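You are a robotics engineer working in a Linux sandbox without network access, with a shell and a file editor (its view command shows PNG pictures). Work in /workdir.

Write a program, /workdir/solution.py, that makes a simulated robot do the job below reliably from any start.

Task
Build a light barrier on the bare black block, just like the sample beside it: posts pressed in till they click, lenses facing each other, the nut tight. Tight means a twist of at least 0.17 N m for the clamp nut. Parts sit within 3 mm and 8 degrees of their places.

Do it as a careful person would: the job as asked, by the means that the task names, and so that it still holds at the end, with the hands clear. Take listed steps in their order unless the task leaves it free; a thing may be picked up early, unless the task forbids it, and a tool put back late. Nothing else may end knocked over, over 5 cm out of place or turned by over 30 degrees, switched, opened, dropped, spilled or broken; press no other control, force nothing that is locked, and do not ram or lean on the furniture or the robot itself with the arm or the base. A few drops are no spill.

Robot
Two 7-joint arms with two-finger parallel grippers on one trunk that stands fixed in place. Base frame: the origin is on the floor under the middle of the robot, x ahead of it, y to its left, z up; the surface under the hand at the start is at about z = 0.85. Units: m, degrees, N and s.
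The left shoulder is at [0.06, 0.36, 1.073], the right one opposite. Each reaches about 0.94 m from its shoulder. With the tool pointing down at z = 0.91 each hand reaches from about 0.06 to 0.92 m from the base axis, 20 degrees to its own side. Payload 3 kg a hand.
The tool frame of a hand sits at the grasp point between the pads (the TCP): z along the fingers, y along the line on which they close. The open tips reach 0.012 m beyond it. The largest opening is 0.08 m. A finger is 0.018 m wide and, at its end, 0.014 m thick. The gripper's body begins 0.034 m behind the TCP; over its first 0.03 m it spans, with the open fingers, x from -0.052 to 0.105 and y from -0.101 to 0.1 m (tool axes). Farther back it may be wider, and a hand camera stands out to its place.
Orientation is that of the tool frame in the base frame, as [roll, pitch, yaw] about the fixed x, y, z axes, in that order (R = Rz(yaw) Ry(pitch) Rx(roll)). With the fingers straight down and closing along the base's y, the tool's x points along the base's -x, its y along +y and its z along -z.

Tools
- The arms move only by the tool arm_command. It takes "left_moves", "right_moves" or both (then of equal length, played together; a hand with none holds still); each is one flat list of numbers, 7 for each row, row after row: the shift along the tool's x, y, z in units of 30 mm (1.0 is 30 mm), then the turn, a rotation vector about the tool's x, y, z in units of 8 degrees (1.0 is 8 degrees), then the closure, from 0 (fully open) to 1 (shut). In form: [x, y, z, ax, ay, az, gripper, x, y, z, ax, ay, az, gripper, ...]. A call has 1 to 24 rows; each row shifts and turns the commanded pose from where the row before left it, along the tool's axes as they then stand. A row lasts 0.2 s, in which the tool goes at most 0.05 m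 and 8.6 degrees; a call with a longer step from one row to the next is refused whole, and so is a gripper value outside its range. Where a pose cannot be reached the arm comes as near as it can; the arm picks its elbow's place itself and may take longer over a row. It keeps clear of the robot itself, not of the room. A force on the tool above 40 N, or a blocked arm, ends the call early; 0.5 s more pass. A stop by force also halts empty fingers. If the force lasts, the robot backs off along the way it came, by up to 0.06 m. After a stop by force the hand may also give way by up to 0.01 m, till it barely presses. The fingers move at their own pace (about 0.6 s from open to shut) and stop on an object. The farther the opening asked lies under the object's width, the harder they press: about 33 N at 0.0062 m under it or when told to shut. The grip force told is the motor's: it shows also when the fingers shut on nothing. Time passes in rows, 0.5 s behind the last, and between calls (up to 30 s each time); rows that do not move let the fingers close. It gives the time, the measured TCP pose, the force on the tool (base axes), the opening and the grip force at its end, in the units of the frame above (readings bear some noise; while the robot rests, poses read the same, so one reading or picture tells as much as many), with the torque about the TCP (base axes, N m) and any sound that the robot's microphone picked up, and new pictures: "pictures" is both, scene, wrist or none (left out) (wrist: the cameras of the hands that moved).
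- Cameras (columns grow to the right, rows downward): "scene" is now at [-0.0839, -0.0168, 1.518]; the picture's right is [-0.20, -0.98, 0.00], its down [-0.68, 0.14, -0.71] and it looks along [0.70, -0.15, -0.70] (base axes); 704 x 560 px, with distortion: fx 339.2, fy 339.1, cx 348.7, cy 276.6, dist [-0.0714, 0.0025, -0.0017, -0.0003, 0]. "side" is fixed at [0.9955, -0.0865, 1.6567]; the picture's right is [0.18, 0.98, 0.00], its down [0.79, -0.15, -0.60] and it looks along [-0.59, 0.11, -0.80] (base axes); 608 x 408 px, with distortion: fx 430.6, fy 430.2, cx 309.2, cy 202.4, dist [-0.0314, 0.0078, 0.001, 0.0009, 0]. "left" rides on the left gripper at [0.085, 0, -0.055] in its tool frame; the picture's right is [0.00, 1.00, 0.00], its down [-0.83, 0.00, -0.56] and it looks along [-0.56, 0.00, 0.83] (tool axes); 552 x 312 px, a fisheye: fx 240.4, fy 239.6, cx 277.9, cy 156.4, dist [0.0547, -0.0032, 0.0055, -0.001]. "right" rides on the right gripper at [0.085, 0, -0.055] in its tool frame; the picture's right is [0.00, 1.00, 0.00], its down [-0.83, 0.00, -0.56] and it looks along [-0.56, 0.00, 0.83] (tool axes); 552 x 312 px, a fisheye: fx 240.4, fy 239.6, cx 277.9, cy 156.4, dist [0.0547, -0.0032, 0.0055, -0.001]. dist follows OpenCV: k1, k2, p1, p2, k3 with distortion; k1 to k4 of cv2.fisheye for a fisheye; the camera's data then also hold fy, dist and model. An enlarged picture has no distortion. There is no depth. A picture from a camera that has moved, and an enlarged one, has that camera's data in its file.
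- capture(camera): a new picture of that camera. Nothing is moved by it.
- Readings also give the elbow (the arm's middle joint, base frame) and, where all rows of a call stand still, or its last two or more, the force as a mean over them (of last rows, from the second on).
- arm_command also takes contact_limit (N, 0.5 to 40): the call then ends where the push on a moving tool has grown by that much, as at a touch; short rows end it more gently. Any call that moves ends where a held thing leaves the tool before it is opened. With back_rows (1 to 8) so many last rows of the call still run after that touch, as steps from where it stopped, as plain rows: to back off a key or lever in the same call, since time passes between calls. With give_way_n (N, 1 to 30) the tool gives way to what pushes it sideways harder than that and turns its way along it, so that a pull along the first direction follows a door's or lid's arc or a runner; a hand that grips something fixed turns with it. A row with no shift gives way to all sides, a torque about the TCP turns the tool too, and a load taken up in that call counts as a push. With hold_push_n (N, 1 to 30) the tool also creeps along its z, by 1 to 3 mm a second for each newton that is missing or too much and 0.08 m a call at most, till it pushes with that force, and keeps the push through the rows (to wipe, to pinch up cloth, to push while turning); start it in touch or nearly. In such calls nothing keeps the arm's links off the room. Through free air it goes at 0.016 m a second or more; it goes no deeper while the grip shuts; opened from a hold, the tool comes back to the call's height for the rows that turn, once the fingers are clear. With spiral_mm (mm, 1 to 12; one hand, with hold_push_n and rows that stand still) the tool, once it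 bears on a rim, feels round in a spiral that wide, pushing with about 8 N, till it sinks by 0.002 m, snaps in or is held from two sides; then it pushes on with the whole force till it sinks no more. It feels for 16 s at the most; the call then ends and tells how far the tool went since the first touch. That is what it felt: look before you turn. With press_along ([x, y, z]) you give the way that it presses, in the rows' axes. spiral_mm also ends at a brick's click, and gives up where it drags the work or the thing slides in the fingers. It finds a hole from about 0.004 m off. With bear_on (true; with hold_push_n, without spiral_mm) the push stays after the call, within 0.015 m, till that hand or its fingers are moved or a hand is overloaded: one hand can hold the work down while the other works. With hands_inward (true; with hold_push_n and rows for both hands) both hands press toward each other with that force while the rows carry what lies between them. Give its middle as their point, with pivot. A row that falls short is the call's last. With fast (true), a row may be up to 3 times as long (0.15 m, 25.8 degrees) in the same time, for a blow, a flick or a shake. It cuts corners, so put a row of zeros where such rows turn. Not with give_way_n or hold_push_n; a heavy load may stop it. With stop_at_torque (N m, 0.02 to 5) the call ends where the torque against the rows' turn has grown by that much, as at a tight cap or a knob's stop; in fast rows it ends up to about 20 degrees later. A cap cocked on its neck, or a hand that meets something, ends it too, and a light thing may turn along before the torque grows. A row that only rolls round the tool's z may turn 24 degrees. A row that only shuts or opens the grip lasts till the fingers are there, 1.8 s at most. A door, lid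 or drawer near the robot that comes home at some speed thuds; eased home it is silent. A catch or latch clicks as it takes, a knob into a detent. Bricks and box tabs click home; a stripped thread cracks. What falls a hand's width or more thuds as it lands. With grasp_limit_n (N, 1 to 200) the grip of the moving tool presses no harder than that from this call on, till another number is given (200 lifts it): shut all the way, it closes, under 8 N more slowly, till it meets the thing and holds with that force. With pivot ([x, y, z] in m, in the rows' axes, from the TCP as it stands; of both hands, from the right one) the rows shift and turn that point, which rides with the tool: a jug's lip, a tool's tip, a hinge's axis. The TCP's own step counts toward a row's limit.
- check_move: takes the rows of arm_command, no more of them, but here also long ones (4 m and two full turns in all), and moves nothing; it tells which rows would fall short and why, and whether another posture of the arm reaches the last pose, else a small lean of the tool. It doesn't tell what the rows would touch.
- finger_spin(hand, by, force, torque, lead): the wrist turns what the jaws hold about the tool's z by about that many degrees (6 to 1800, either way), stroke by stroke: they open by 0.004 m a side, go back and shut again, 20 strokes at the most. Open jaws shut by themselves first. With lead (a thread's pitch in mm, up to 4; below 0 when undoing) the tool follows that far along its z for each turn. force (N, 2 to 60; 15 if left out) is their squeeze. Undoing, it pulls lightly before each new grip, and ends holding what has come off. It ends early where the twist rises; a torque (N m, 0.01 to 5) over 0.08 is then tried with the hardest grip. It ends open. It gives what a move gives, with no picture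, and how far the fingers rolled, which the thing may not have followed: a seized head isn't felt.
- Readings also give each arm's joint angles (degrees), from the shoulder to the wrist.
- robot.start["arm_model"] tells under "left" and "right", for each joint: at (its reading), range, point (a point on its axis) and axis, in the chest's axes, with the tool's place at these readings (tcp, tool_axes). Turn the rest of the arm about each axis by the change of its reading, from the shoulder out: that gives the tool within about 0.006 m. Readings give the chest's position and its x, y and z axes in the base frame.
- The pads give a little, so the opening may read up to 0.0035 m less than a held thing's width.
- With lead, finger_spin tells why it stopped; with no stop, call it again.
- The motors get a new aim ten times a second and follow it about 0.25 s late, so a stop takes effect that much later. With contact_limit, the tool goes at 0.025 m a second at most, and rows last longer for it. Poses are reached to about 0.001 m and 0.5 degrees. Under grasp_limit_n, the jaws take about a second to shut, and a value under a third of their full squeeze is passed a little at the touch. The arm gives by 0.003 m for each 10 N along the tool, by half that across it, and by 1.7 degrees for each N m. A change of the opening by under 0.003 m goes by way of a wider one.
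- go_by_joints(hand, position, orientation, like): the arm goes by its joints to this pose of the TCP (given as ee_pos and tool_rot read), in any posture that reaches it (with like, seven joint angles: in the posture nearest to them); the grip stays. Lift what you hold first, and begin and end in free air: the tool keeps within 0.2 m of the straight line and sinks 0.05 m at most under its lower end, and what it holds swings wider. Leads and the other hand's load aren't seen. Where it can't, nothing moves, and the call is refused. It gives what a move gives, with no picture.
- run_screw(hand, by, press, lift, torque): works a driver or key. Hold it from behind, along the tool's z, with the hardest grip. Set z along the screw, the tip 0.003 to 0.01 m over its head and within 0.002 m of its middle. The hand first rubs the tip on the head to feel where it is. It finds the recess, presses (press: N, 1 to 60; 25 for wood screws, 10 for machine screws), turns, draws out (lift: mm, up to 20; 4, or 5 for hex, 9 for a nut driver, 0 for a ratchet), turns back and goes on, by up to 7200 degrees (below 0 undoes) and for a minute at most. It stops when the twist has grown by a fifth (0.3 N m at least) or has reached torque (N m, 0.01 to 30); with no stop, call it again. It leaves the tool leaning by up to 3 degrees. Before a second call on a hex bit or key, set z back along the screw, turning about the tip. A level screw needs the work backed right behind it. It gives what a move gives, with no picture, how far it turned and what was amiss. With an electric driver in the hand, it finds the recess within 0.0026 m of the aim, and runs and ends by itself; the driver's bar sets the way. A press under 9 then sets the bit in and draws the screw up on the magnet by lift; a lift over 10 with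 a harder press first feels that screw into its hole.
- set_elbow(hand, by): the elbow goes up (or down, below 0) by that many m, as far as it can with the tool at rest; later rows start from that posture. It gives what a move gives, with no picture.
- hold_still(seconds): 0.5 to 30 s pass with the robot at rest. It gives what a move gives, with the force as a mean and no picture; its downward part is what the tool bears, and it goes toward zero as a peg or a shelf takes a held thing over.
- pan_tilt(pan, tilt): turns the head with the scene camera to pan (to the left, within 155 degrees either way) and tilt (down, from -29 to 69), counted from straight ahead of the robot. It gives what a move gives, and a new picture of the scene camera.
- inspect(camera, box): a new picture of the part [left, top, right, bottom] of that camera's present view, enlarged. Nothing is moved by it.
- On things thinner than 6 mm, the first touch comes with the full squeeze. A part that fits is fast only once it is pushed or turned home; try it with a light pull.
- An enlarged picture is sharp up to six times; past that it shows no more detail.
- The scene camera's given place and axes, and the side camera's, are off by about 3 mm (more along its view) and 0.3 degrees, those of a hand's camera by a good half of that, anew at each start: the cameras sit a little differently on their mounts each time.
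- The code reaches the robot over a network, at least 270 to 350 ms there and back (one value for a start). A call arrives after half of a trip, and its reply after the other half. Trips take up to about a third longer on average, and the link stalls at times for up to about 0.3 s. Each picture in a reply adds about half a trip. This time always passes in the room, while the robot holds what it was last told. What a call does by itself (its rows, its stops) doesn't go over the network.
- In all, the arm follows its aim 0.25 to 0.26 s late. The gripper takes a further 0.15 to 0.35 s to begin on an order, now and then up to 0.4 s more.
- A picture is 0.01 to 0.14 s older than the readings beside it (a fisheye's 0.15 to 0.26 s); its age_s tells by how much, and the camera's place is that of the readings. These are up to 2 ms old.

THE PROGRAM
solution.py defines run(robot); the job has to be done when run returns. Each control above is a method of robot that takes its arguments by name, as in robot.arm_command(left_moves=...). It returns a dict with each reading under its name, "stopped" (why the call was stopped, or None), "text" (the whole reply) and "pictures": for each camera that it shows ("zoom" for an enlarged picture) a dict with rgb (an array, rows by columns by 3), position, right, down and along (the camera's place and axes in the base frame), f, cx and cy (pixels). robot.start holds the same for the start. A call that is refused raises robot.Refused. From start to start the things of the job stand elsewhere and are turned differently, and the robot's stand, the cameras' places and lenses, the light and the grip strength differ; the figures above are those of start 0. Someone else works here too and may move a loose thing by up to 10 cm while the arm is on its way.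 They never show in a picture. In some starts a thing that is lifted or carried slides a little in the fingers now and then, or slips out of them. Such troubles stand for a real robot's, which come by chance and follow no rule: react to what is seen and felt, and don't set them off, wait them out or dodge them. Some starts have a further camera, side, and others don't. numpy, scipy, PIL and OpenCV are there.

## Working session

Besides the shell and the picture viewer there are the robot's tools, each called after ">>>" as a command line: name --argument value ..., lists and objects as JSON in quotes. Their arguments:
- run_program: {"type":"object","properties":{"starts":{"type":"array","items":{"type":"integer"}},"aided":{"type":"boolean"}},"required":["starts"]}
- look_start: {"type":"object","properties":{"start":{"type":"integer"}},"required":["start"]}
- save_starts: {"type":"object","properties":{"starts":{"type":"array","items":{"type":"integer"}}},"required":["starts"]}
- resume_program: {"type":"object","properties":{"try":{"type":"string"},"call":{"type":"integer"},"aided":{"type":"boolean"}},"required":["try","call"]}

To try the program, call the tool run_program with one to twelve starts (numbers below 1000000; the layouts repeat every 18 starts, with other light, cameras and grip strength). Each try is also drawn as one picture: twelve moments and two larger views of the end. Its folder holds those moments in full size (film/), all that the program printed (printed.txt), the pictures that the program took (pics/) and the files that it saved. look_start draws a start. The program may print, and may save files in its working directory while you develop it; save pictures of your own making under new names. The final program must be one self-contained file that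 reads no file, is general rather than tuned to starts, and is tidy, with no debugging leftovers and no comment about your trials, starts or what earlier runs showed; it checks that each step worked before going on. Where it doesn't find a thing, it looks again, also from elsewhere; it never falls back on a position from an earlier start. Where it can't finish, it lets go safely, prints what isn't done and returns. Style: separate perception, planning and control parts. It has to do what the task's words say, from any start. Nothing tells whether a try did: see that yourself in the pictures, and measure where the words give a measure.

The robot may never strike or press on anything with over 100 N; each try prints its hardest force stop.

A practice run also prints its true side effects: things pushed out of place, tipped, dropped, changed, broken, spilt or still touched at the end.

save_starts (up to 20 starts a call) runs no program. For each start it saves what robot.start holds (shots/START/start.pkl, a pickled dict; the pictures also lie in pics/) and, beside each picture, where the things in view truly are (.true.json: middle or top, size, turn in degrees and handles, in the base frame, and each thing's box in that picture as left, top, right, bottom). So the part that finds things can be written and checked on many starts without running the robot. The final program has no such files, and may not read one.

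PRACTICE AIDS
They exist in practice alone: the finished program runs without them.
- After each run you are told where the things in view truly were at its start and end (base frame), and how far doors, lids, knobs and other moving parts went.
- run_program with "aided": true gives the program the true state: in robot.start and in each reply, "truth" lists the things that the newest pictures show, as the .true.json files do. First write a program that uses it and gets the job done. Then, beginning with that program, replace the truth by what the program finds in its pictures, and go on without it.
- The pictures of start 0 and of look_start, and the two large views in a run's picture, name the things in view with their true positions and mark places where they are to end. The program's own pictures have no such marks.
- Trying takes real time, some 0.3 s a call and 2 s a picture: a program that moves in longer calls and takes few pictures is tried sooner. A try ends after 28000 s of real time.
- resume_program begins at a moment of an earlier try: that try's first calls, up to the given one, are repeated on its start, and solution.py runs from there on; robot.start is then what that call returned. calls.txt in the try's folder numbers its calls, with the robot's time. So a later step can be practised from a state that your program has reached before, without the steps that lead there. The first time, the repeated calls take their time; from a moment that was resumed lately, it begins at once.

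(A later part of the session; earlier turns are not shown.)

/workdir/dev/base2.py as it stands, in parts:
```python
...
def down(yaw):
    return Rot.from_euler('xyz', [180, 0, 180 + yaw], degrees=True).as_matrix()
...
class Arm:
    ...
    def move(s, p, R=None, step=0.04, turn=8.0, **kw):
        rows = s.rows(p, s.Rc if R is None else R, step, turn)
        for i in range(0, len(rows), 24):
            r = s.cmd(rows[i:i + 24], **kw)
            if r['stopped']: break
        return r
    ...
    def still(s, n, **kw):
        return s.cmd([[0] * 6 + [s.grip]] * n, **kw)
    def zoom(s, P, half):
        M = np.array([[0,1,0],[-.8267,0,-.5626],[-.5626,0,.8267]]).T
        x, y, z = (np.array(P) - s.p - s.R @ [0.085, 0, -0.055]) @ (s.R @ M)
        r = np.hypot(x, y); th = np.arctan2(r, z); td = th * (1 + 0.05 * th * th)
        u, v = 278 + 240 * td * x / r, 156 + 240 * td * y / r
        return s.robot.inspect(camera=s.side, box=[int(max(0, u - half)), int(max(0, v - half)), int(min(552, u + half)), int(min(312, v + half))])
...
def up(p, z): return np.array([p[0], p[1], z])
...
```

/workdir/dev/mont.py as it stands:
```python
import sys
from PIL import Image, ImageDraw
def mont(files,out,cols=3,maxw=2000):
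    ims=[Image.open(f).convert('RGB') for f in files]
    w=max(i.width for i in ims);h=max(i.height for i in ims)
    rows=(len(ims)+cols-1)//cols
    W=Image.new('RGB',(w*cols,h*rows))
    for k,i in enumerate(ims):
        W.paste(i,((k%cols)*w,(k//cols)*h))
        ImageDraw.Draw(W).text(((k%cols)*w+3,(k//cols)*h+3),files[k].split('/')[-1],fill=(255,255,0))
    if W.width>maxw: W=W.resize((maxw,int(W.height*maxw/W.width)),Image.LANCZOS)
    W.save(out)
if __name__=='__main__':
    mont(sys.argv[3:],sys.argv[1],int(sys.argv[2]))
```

View /workdir/pics/a.png

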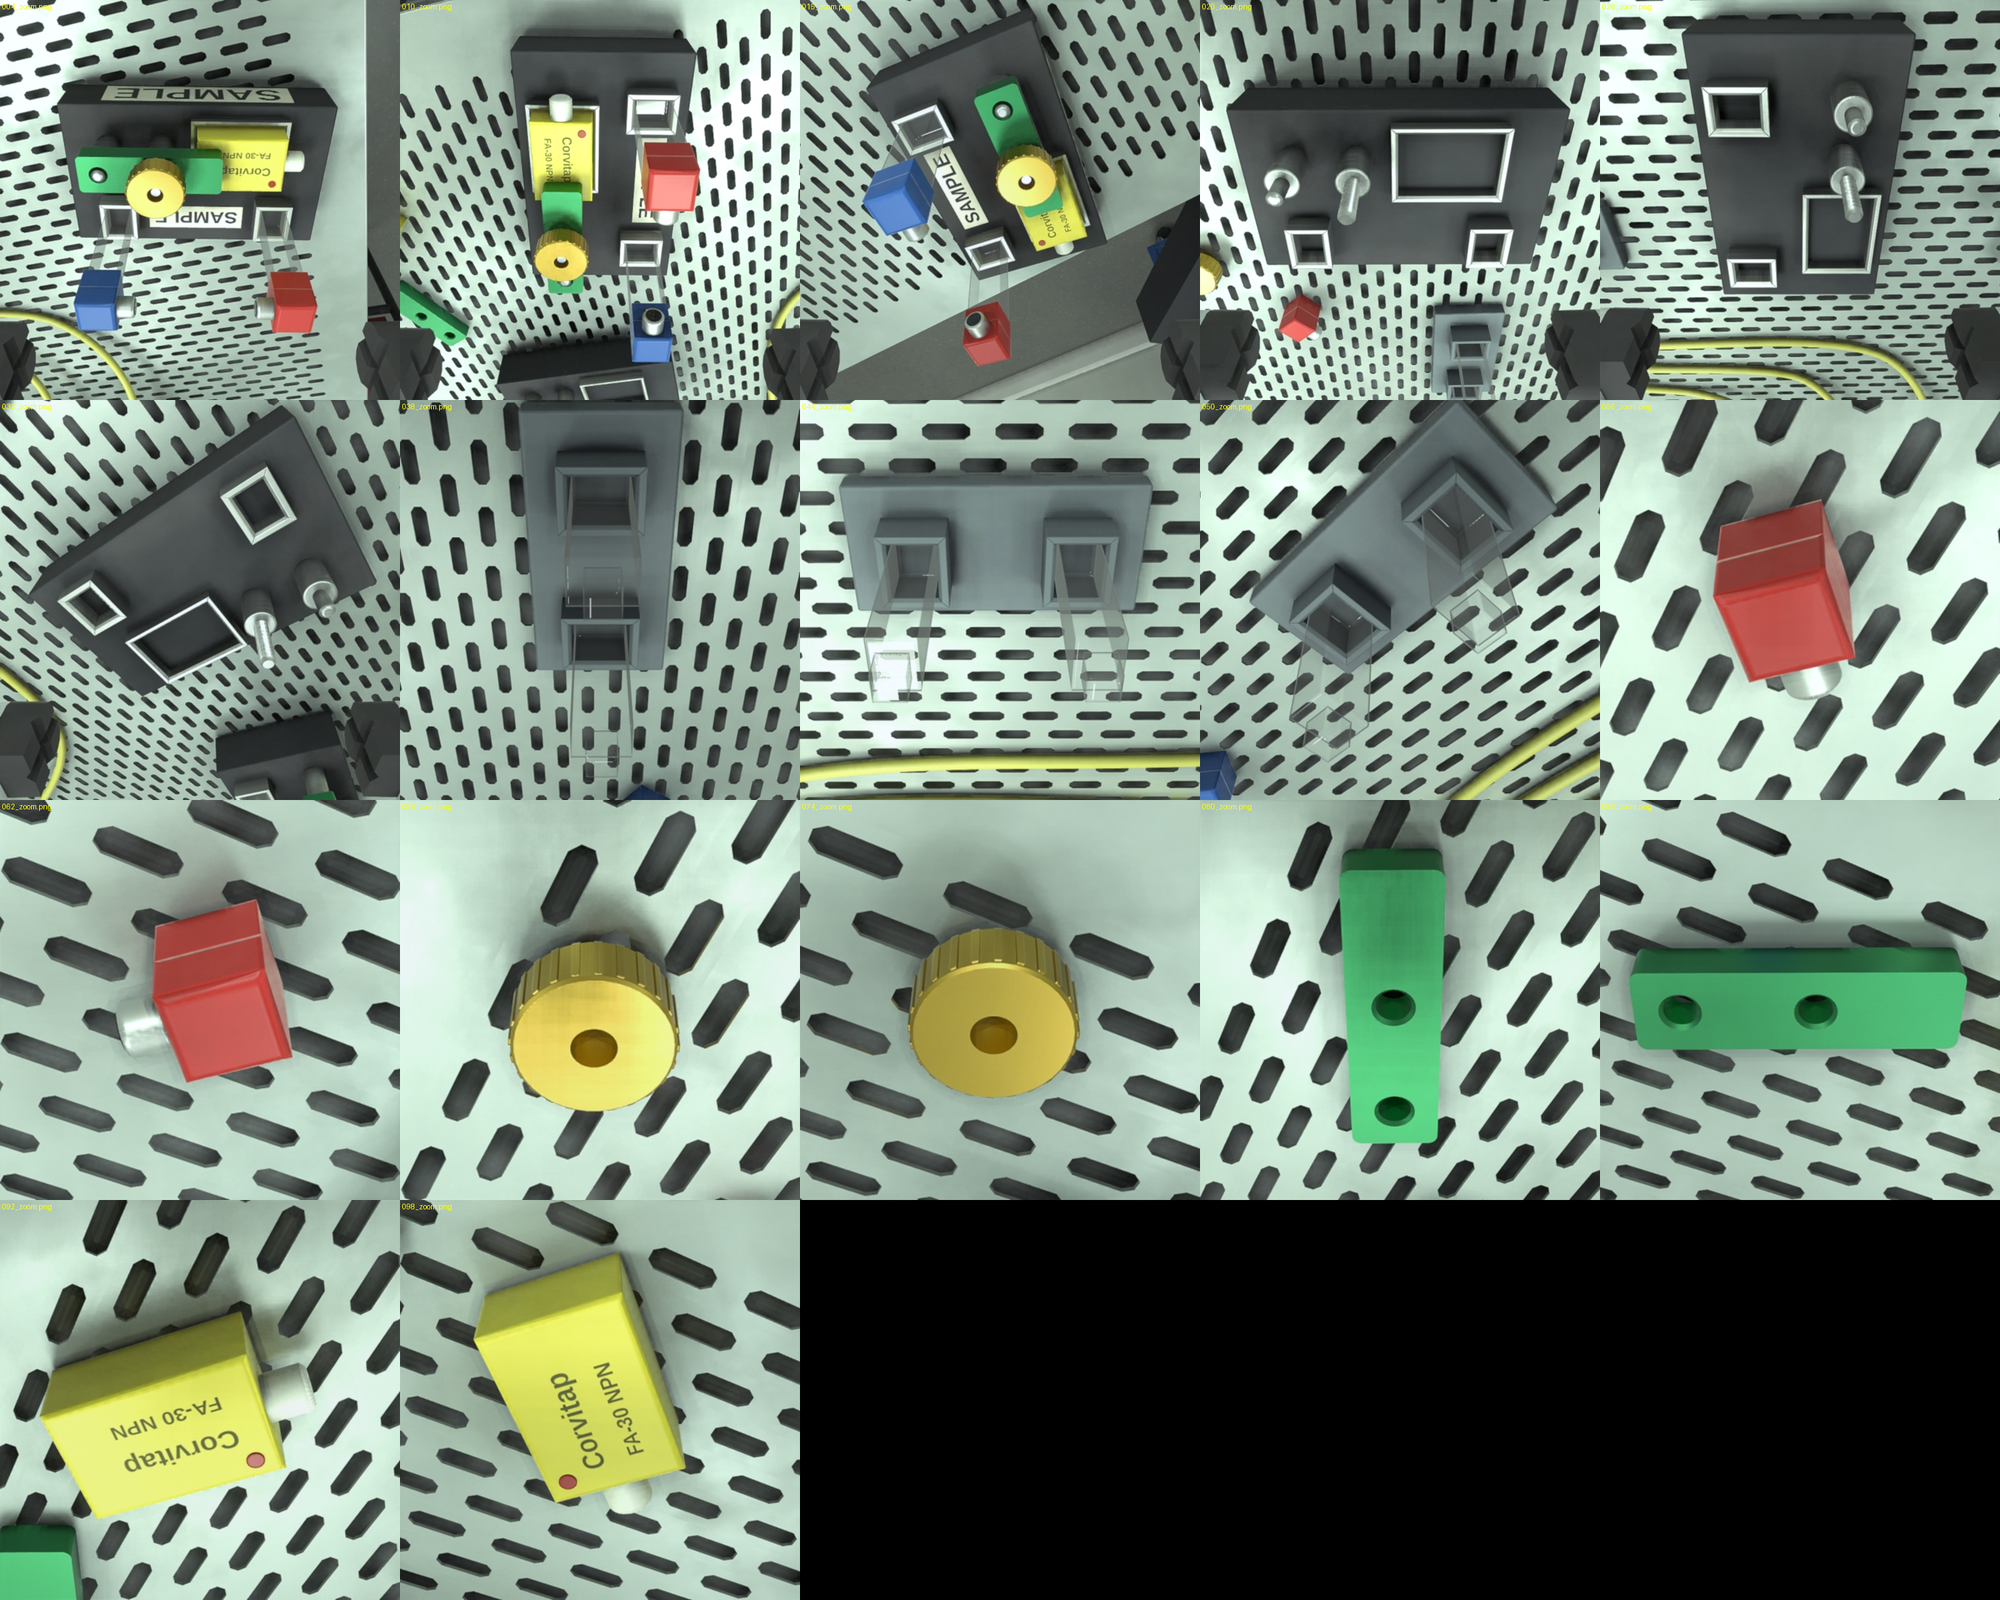

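View /workdir/pics/b.png

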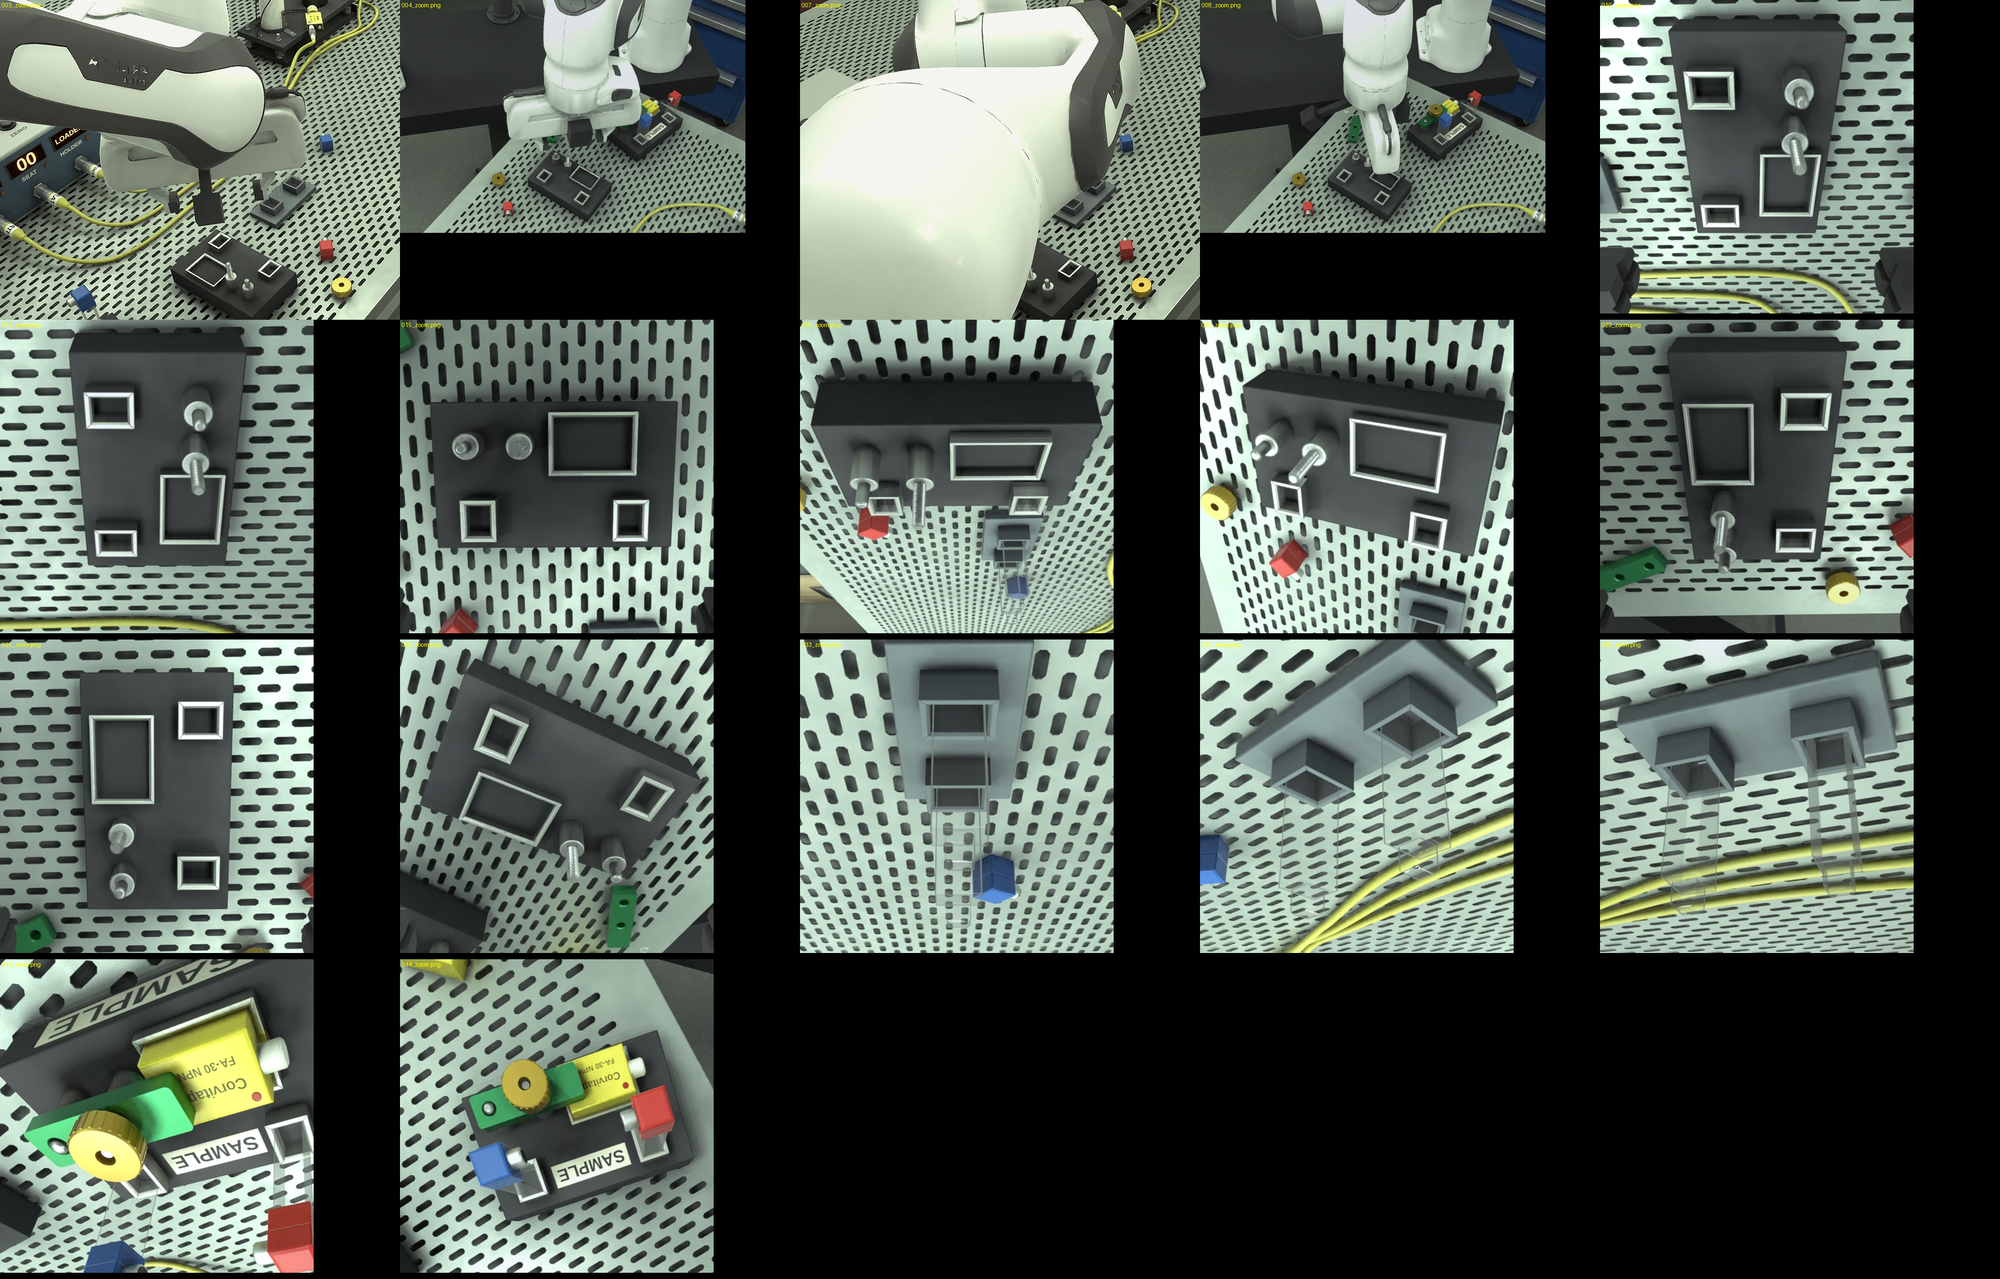

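```bash
cd /workdir && python3 dev/mont.py pics/a.png 3 $(for s in 0 1 2 3 4 5 6 7 8; do echo shots/$s/pics/000_scene.png; done); python3 dev/mont.py pics/b.png 3 $(for s in 9 10 11 12 13 14 15 16 17; do echo shots/$s/pics/000_scene.png; done); python3 - <<'E'
import pickle
for s in range(18):
    S=pickle.load(open(f'shots/{s}/start.pkl','rb'))
    print(s,S['left_ee_pos'],S['left_tool_rot'],S['right_ee_pos'],S['right_tool_rot'],S['chest position'],S['head pan, tilt'],S['pictures']['scene']['position'],list(S['pictures']))
E
```

```text
0 [0.6262, 0.2673, 1.1782] [180.0, 0.0, -179.9] [0.5862, -0.3002, 1.1169] [180.0, 0.0, -179.9] [0.0, 0.0, 1.0731] [-11.8, 44.4] [-0.0839 -0.0168  1.518 ] ['scene', 'right', 'left', 'side']
1 [0.6264, 0.2602, 1.1055] [180.0, 0.0, 180.0] [0.6245, -0.2689, 1.1277] [-180.0, 0.0, 180.0] [-0.0001, 0.0, 1.0729] [4.4, 46.1] [-0.0838  0.0061  1.5155] ['scene', 'right', 'left', 'side']
2 [0.5022, 0.3275, 1.1176] [-180.0, 0.0, 180.0] [0.5114, -0.0934, 1.135] [180.0, 0.0, 180.0] [-0.0001, -0.0001, 1.073] [1.9, 50.6] [-0.0876  0.0026  1.5093] ['scene', 'right', 'left', 'side']
3 [0.6141, 0.3085, 1.1538] [-180.0, 0.0, -180.0] [0.5804, -0.2558, 1.176] [-180.0, 0.0, -180.0] [-0.0, -0.0, 1.073] [-15.8, 55.9] [-0.0955 -0.0194  1.5025] ['scene', 'right', 'left', 'side']
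4 [0.6534, 0.2354, 1.1791] [-180.0, 0.0, 180.0] [0.4622, -0.2621, 1.1525] [-180.0, 0.0, 180.0] [-0.0002, 0.0002, 1.0729] [1.9, 43.2] [-0.0813  0.0027  1.5196] ['scene', 'right', 'left', 'side']
5 [0.5459, 0.4204, 1.1829] [-180.0, 0.0, -180.0] [0.5245, -0.0929, 1.117] [-180.0, 0.0, 180.0] [0.0, 0.0, 1.0731] [14.8, 49.3] [-0.0889  0.0199  1.5111] ['scene', 'right', 'left', 'side']
6 [0.6335, 0.171, 1.1946] [180.0, 0.0, -180.0] [0.4869, -0.1943, 1.1847] [180.0, 0.0, 180.0] [0.0, 0.0001, 1.0731] [3.0, 43.8] [-0.0818  0.0043  1.5188] ['scene', 'right', 'left', 'side']
7 [0.4828, 0.2444, 1.1463] [-180.0, 0.0, 180.0] [0.6171, -0.2929, 1.1969] [180.0, 0.0, 180.0] [-0.0001, 0.0001, 1.0731] [-2.2, 41.8] [-0.0804 -0.0032  1.5216] ['scene', 'right', 'left', 'side']
8 [0.4676, 0.2735, 1.1748] [180.0, 0.0, 180.0] [0.5528, -0.0982, 1.1183] [-180.0, 0.0, -180.0] [0.0, -0.0, 1.0731] [4.5, 47.9] [-0.0854  0.0062  1.513 ] ['scene', 'right', 'left', 'side']
9 [0.5748, 0.3882, 1.1299] [-180.0, 0.0, -180.0] [0.4989, -0.2072, 1.1282] [-180.0, 0.0, -180.0] [-0.0, -0.0001, 1.0731] [3.4, 46.7] [-0.0843  0.0047  1.5147] ['scene', 'right', 'left', 'side']
10 [0.6193, 0.2465, 1.1072] [180.0, 0.0, -180.0] [0.5074, -0.1468, 1.1225] [180.0, 0.0, 180.0] [0.0, 0.0001, 1.0729] [0.3, 44.1] [-8.2000e-02  4.0000e-04  1.5184e+00] ['scene', 'right', 'left', 'side']
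11 [0.5908, 0.3286, 1.1713] [180.0, 0.0, -180.0] [0.5682, -0.2306, 1.2029] [-180.0, 0.0, -180.0] [-0.0, -0.0001, 1.073] [1.7, 50.9] [-0.0878  0.0022  1.5089] ['scene', 'right', 'left', 'side']
12 [0.5497, 0.3258, 1.196] [-180.0, 0.0, 180.0] [0.5701, -0.1215, 1.1632] [-180.0, 0.0, 180.0] [0.0001, -0.0, 1.0732] [9.0, 46.6] [-0.085   0.0126  1.5148] ['scene', 'right', 'left', 'side']
13 [0.57, 0.2984, 1.1658] [180.0, 0.0, 180.0] [0.4793, -0.2478, 1.103] [-180.0, 0.0, -180.0] [0.0002, -0.0001, 1.0729] [0.0, 50.3] [-0.0872  0.      1.5097] ['scene', 'right', 'left', 'side']
14 [0.5037, 0.3074, 1.1045] [-180.0, 0.0, -180.0] [0.6147, -0.267, 1.1486] [180.0, 0.0, -180.0] [0.0001, -0.0001, 1.0731] [5.2, 45.5] [-0.0834  0.0074  1.5163] ['scene', 'right', 'left', 'side']
15 [0.5102, 0.3717, 1.108] [180.0, 0.0, -179.9] [0.6063, -0.0929, 1.1494] [180.0, 0.0, -179.9] [0.0001, 0.0001, 1.0732] [18.7, 48.1] [-0.0895  0.0252  1.5128] ['scene', 'right', 'left', 'side']
16 [0.5748, 0.1351, 1.1711] [180.0, 0.0, -180.0] [0.4536, -0.2898, 1.1162] [180.0, 0.0, 180.0] [0.0, 0.0001, 1.073] [-10.0, 45.0] [-0.084  -0.0142  1.5171] ['scene', 'right', 'left', 'side']
17 [0.6427, 0.261, 1.1914] [-180.0, 0.0, -180.0] [0.6274, -0.274, 1.1033] [-180.0, 0.0, -180.0] [0.0001, 0.0, 1.0731] [-2.5, 42.5] [-0.0808 -0.0037  1.5206] ['scene', 'right', 'left', 'side']
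```

View /workdir/pics/a.png

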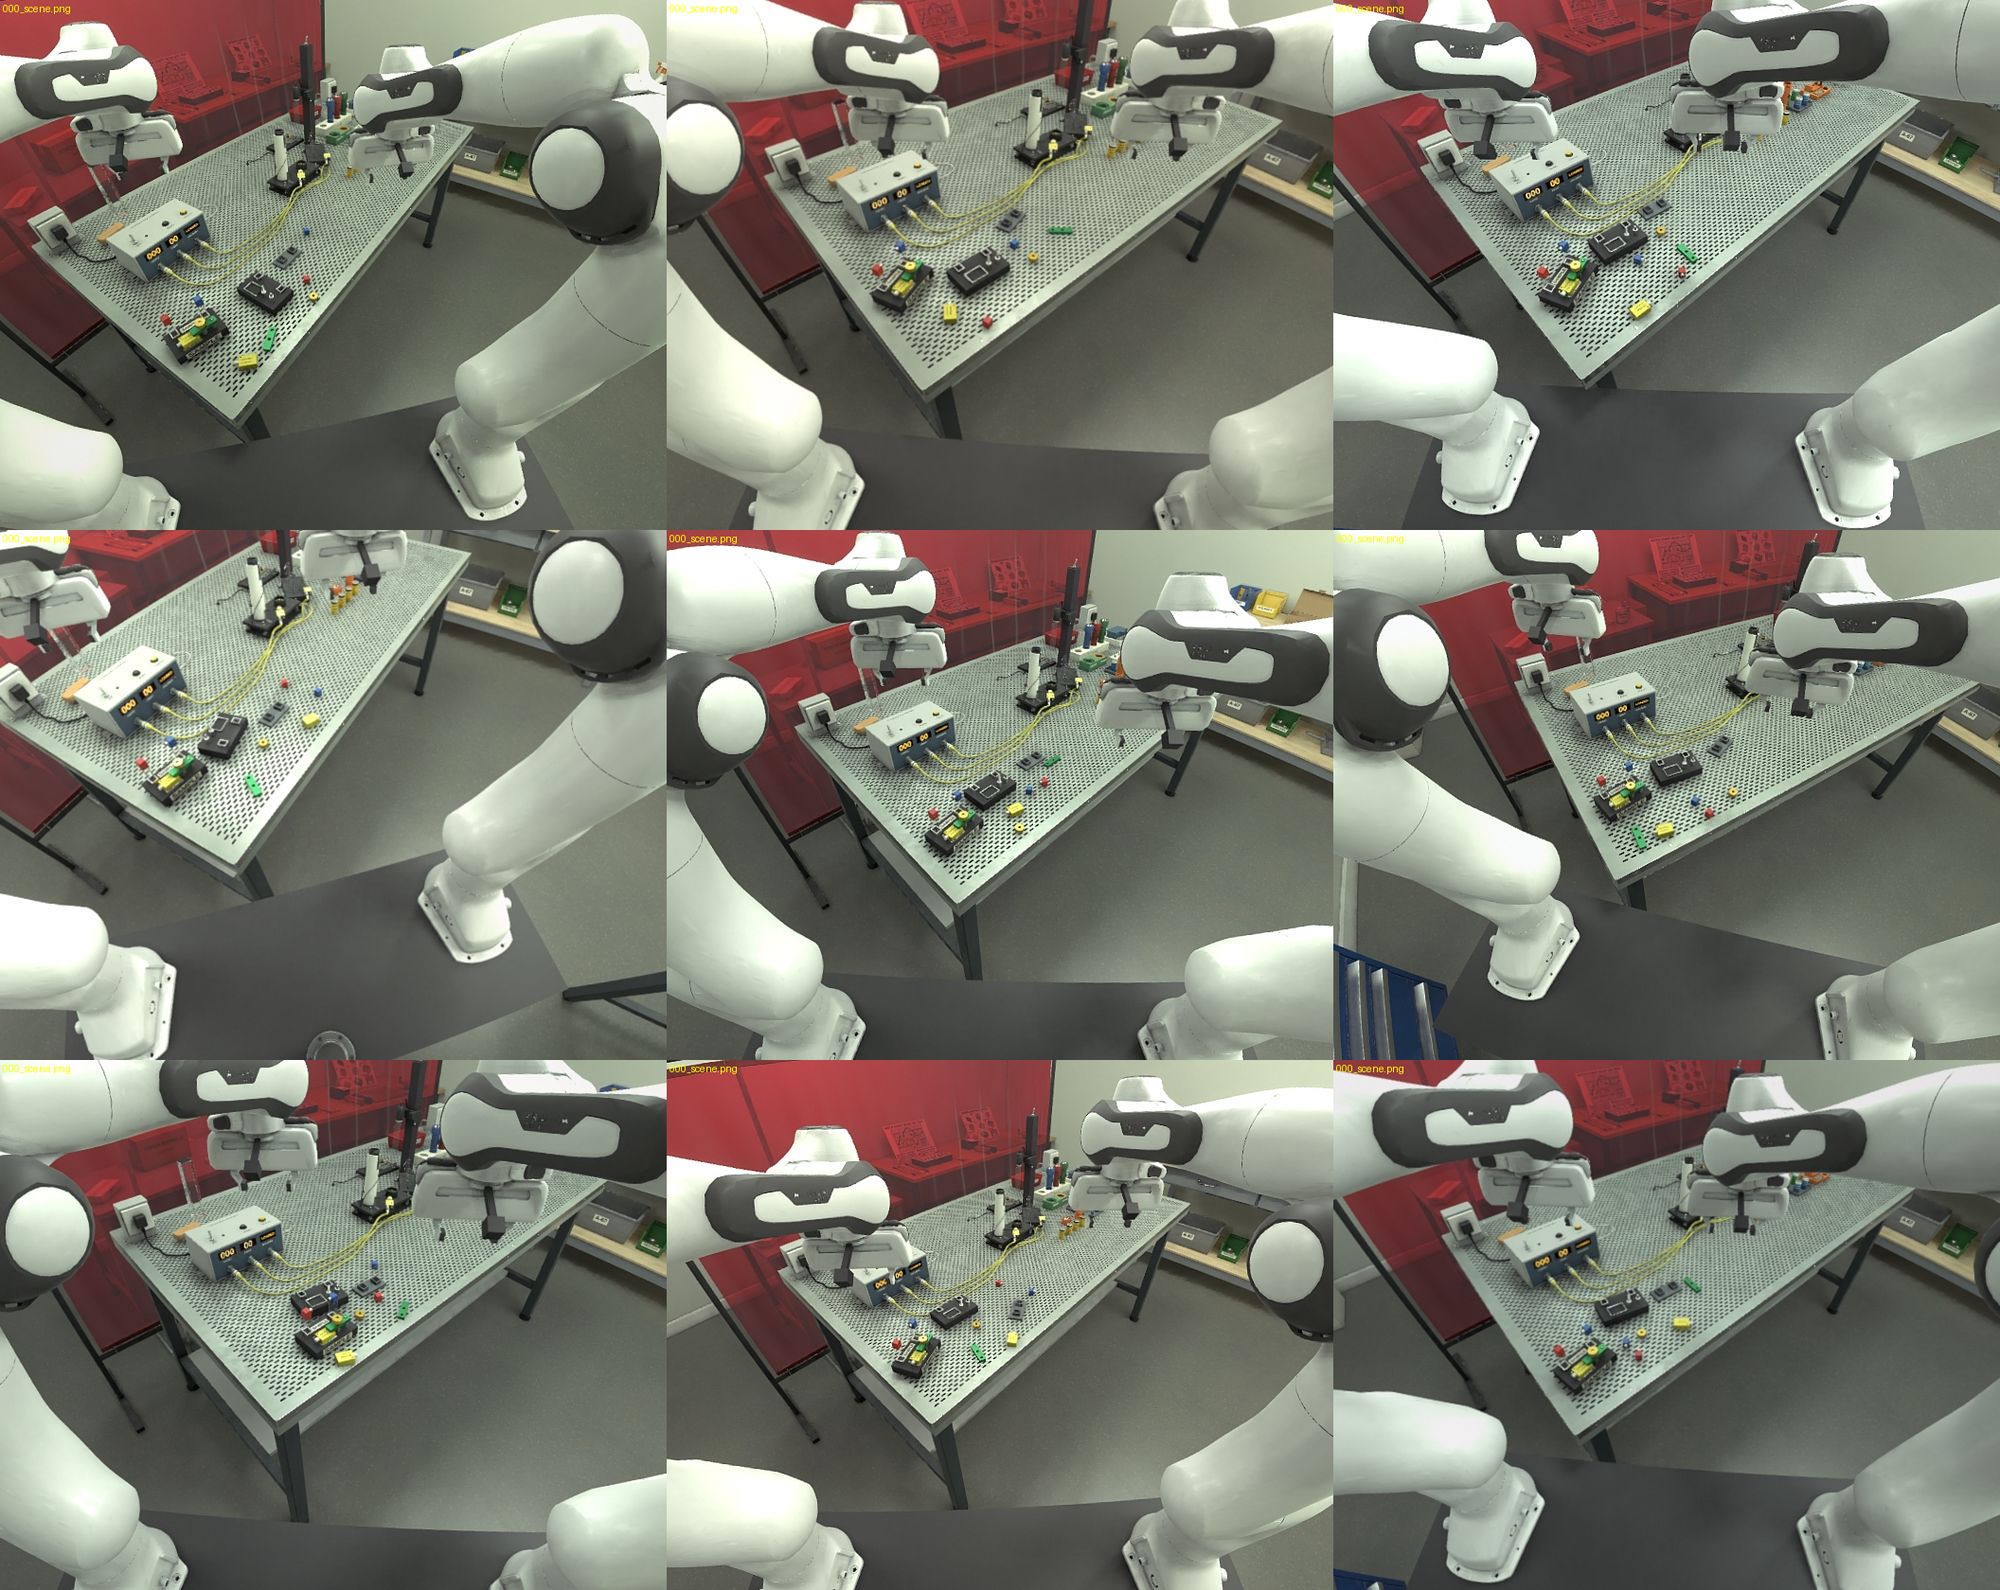

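View /workdir/pics/b.png

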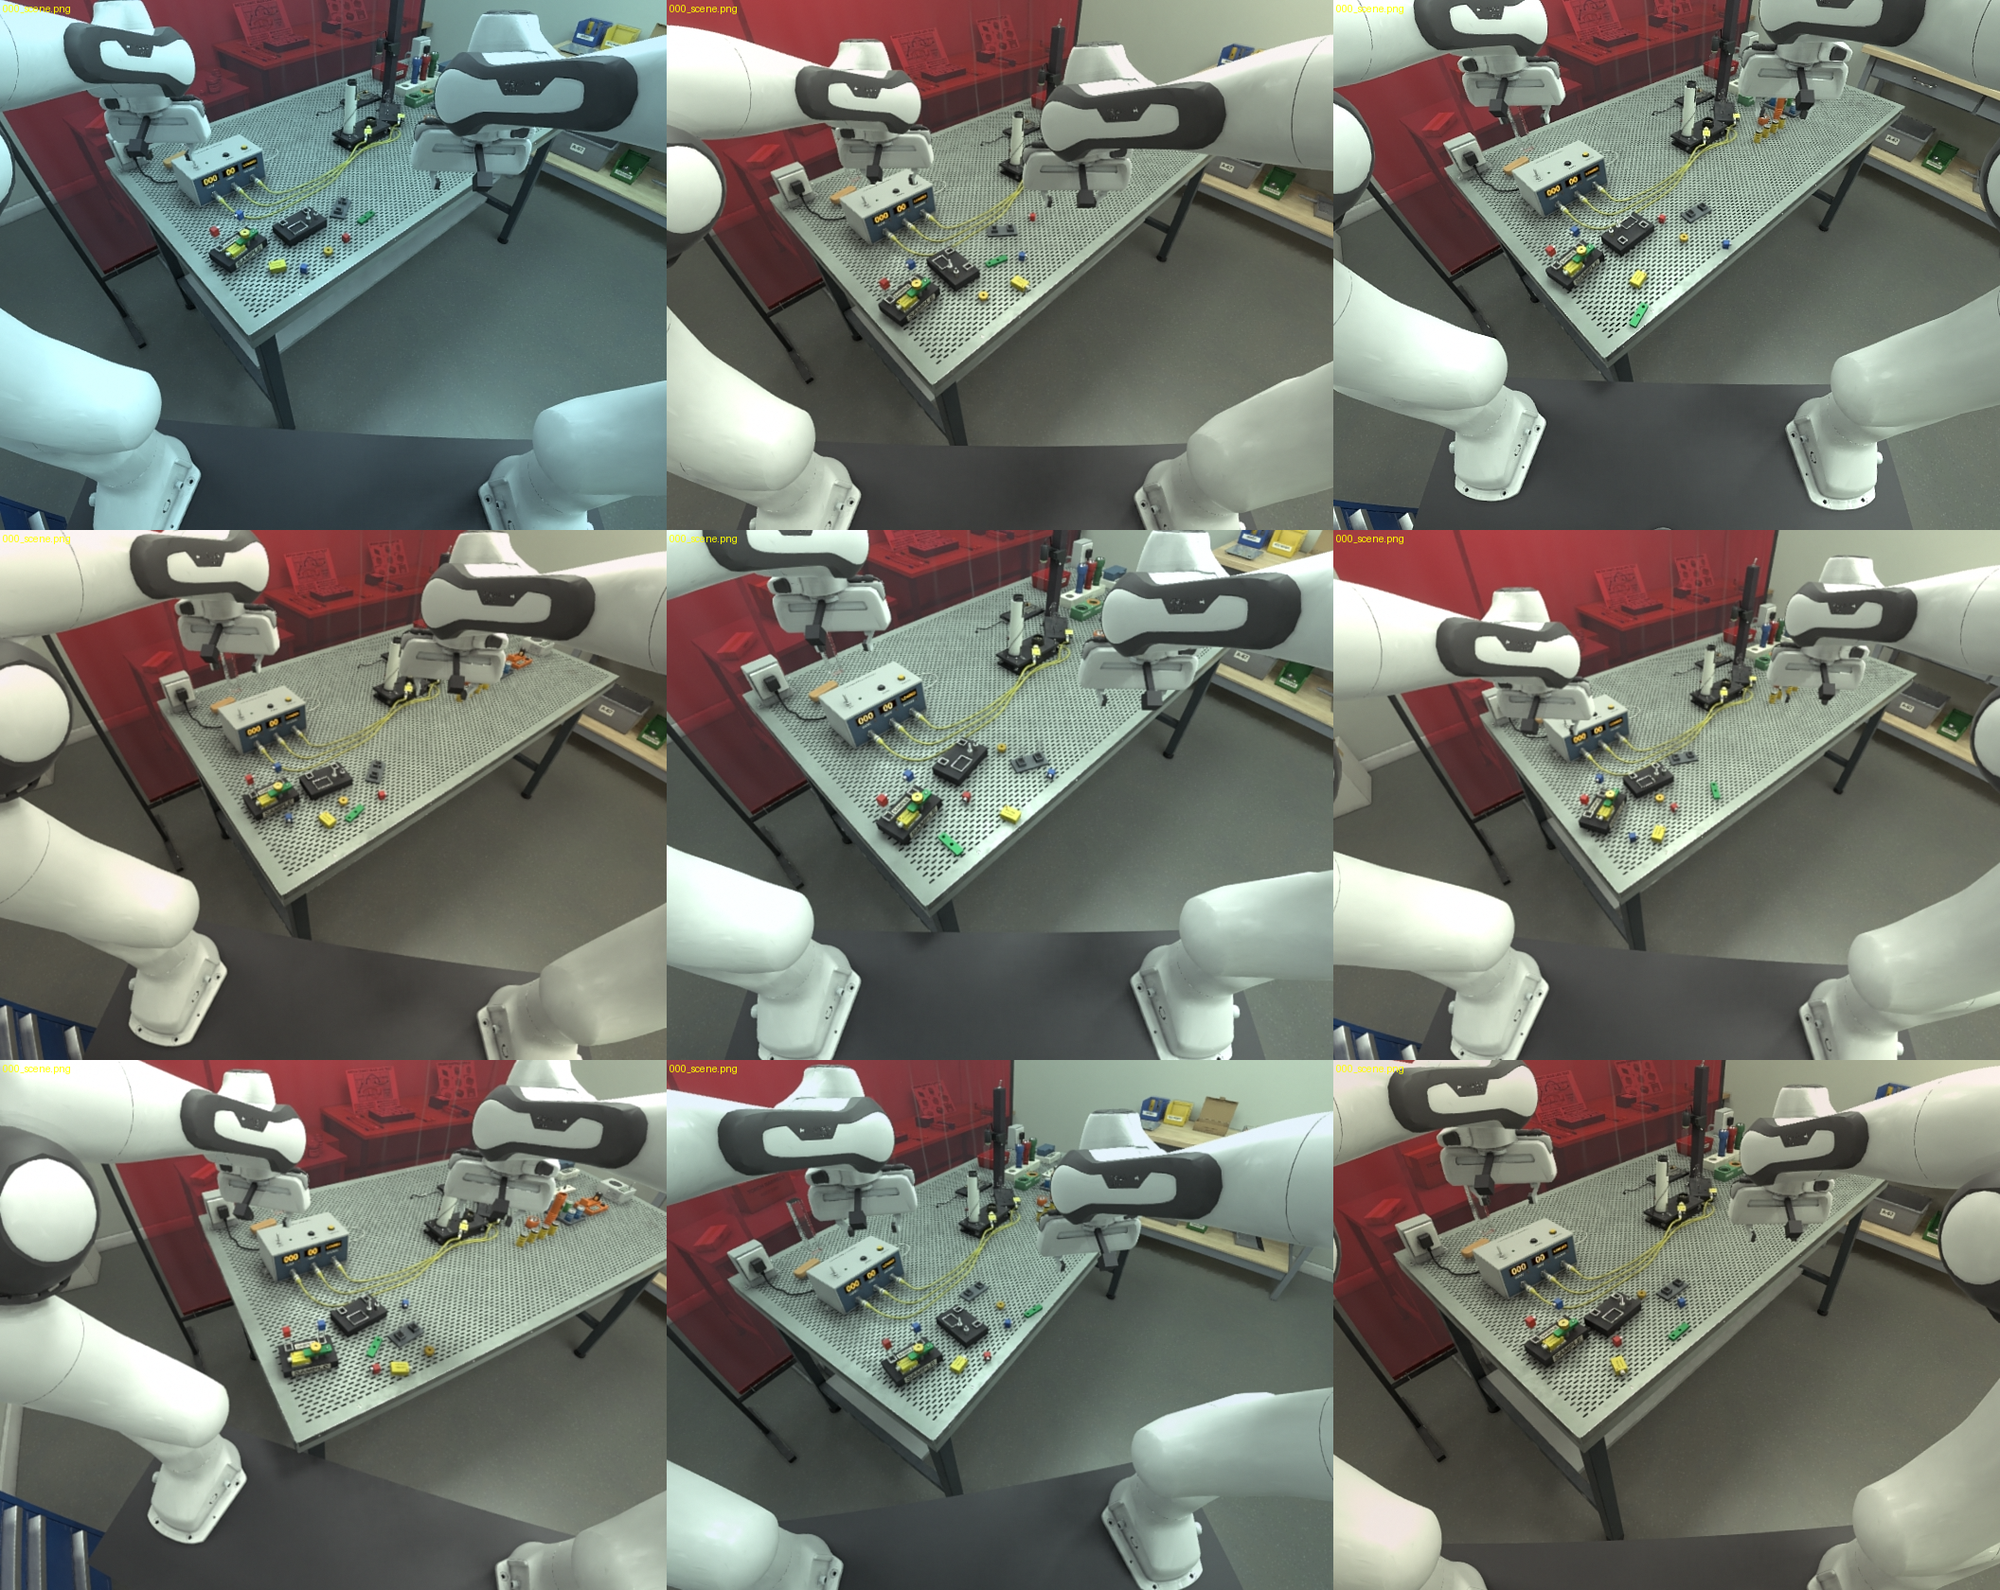

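```bash
cd /workdir && cat > dev/ex5.py <<'E'

def run(robot):
    T = {}
    for t in robot.start['truth']:
        if 'yaw' in t: T.setdefault(t['name'], t)
    rng = np.random.default_rng(int(abs(robot.start['left_ee_pos'][0]) * 1e4))
    log = []
    def keep(tag, r, cam, arm=None):
        v = dict(r['pictures'][cam]); v['tag'] = tag
        ok, buf = cv2.imencode('.png', v.pop('rgb')); v['png'] = buf
        if arm: v['p'], v['R'] = arm.p.copy(), arm.R.copy()
        v['truth'] = r.get('truth'); log.append(v)
    L, Rr = Arm(robot, 'left'), Arm(robot, 'right')
    keep('scene', robot.pan_tilt(pan=0, tilt=49), 'scene')
    keep('scenezoom', robot.inspect(camera='scene', box=[190, 160, 510, 400]), 'zoom')
    Rr.move(np.array([0.36, -0.45, 1.15]), down(0))
    L.move(np.array([0.48, 0.04, 1.12]), down(-20))
    keep('over', robot.capture(camera='left'), 'left', L)
    keep('overzoom', robot.inspect(camera='left', box=[110, 0, 446, 312]), 'zoom', L)
    S = np.array([0.06, 0.36])
    def view(tag, P, yaw, half, z=0.97):
        P = np.array(P); d = P[:2] - S; b = np.degrees(np.arctan2(d[1], d[0]))
        p = P[:2] + rng.uniform(-0.006, 0.006, 2)
        if np.linalg.norm(d) > 0.76:
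            p = S + d / np.linalg.norm(d) * 0.76; yaw = rng.uniform(-30, 30)
        L.move(up(p, max(z, L.p[2]) if np.linalg.norm(p - L.p[:2]) > 0.05 and L.p[2] < 1.05 else z), down(b + yaw), step=0.045, turn=8.5)
        L.still(1)
        keep(tag, L.zoom(P, half), 'zoom', L)
        print(tag, L.r['t'], L.r['stopped'], np.round(L.q))
    B = T['barrier block']['centre']
    view('sample barrier', T['sample barrier']['centre'], -40, 125, 1.0)
    view('barrier block', B, -130, 120, 0.98); view('barrier block', B, -40, 120, 0.98); view('barrier block', B, 50, 120, 0.98)
    H = T['post holder']['centre'] if 'post holder' in T else [0.778, -0.079, 0.86]
    view('post holder', H, 40, 90); view('post holder', H, -40, 90)
    for n in ('sender head', 'receiver head', 'clamp nut', 'fibre amplifier', 'clamp strap'):
        view(n, T[n]['centre'], rng.uniform(-100, 30), 70)
    pickle.dump(log, open('log.pkl', 'wb'))
E
cat dev/base2.py dev/ex5.py > solution.py
```

```text
(no output)
```

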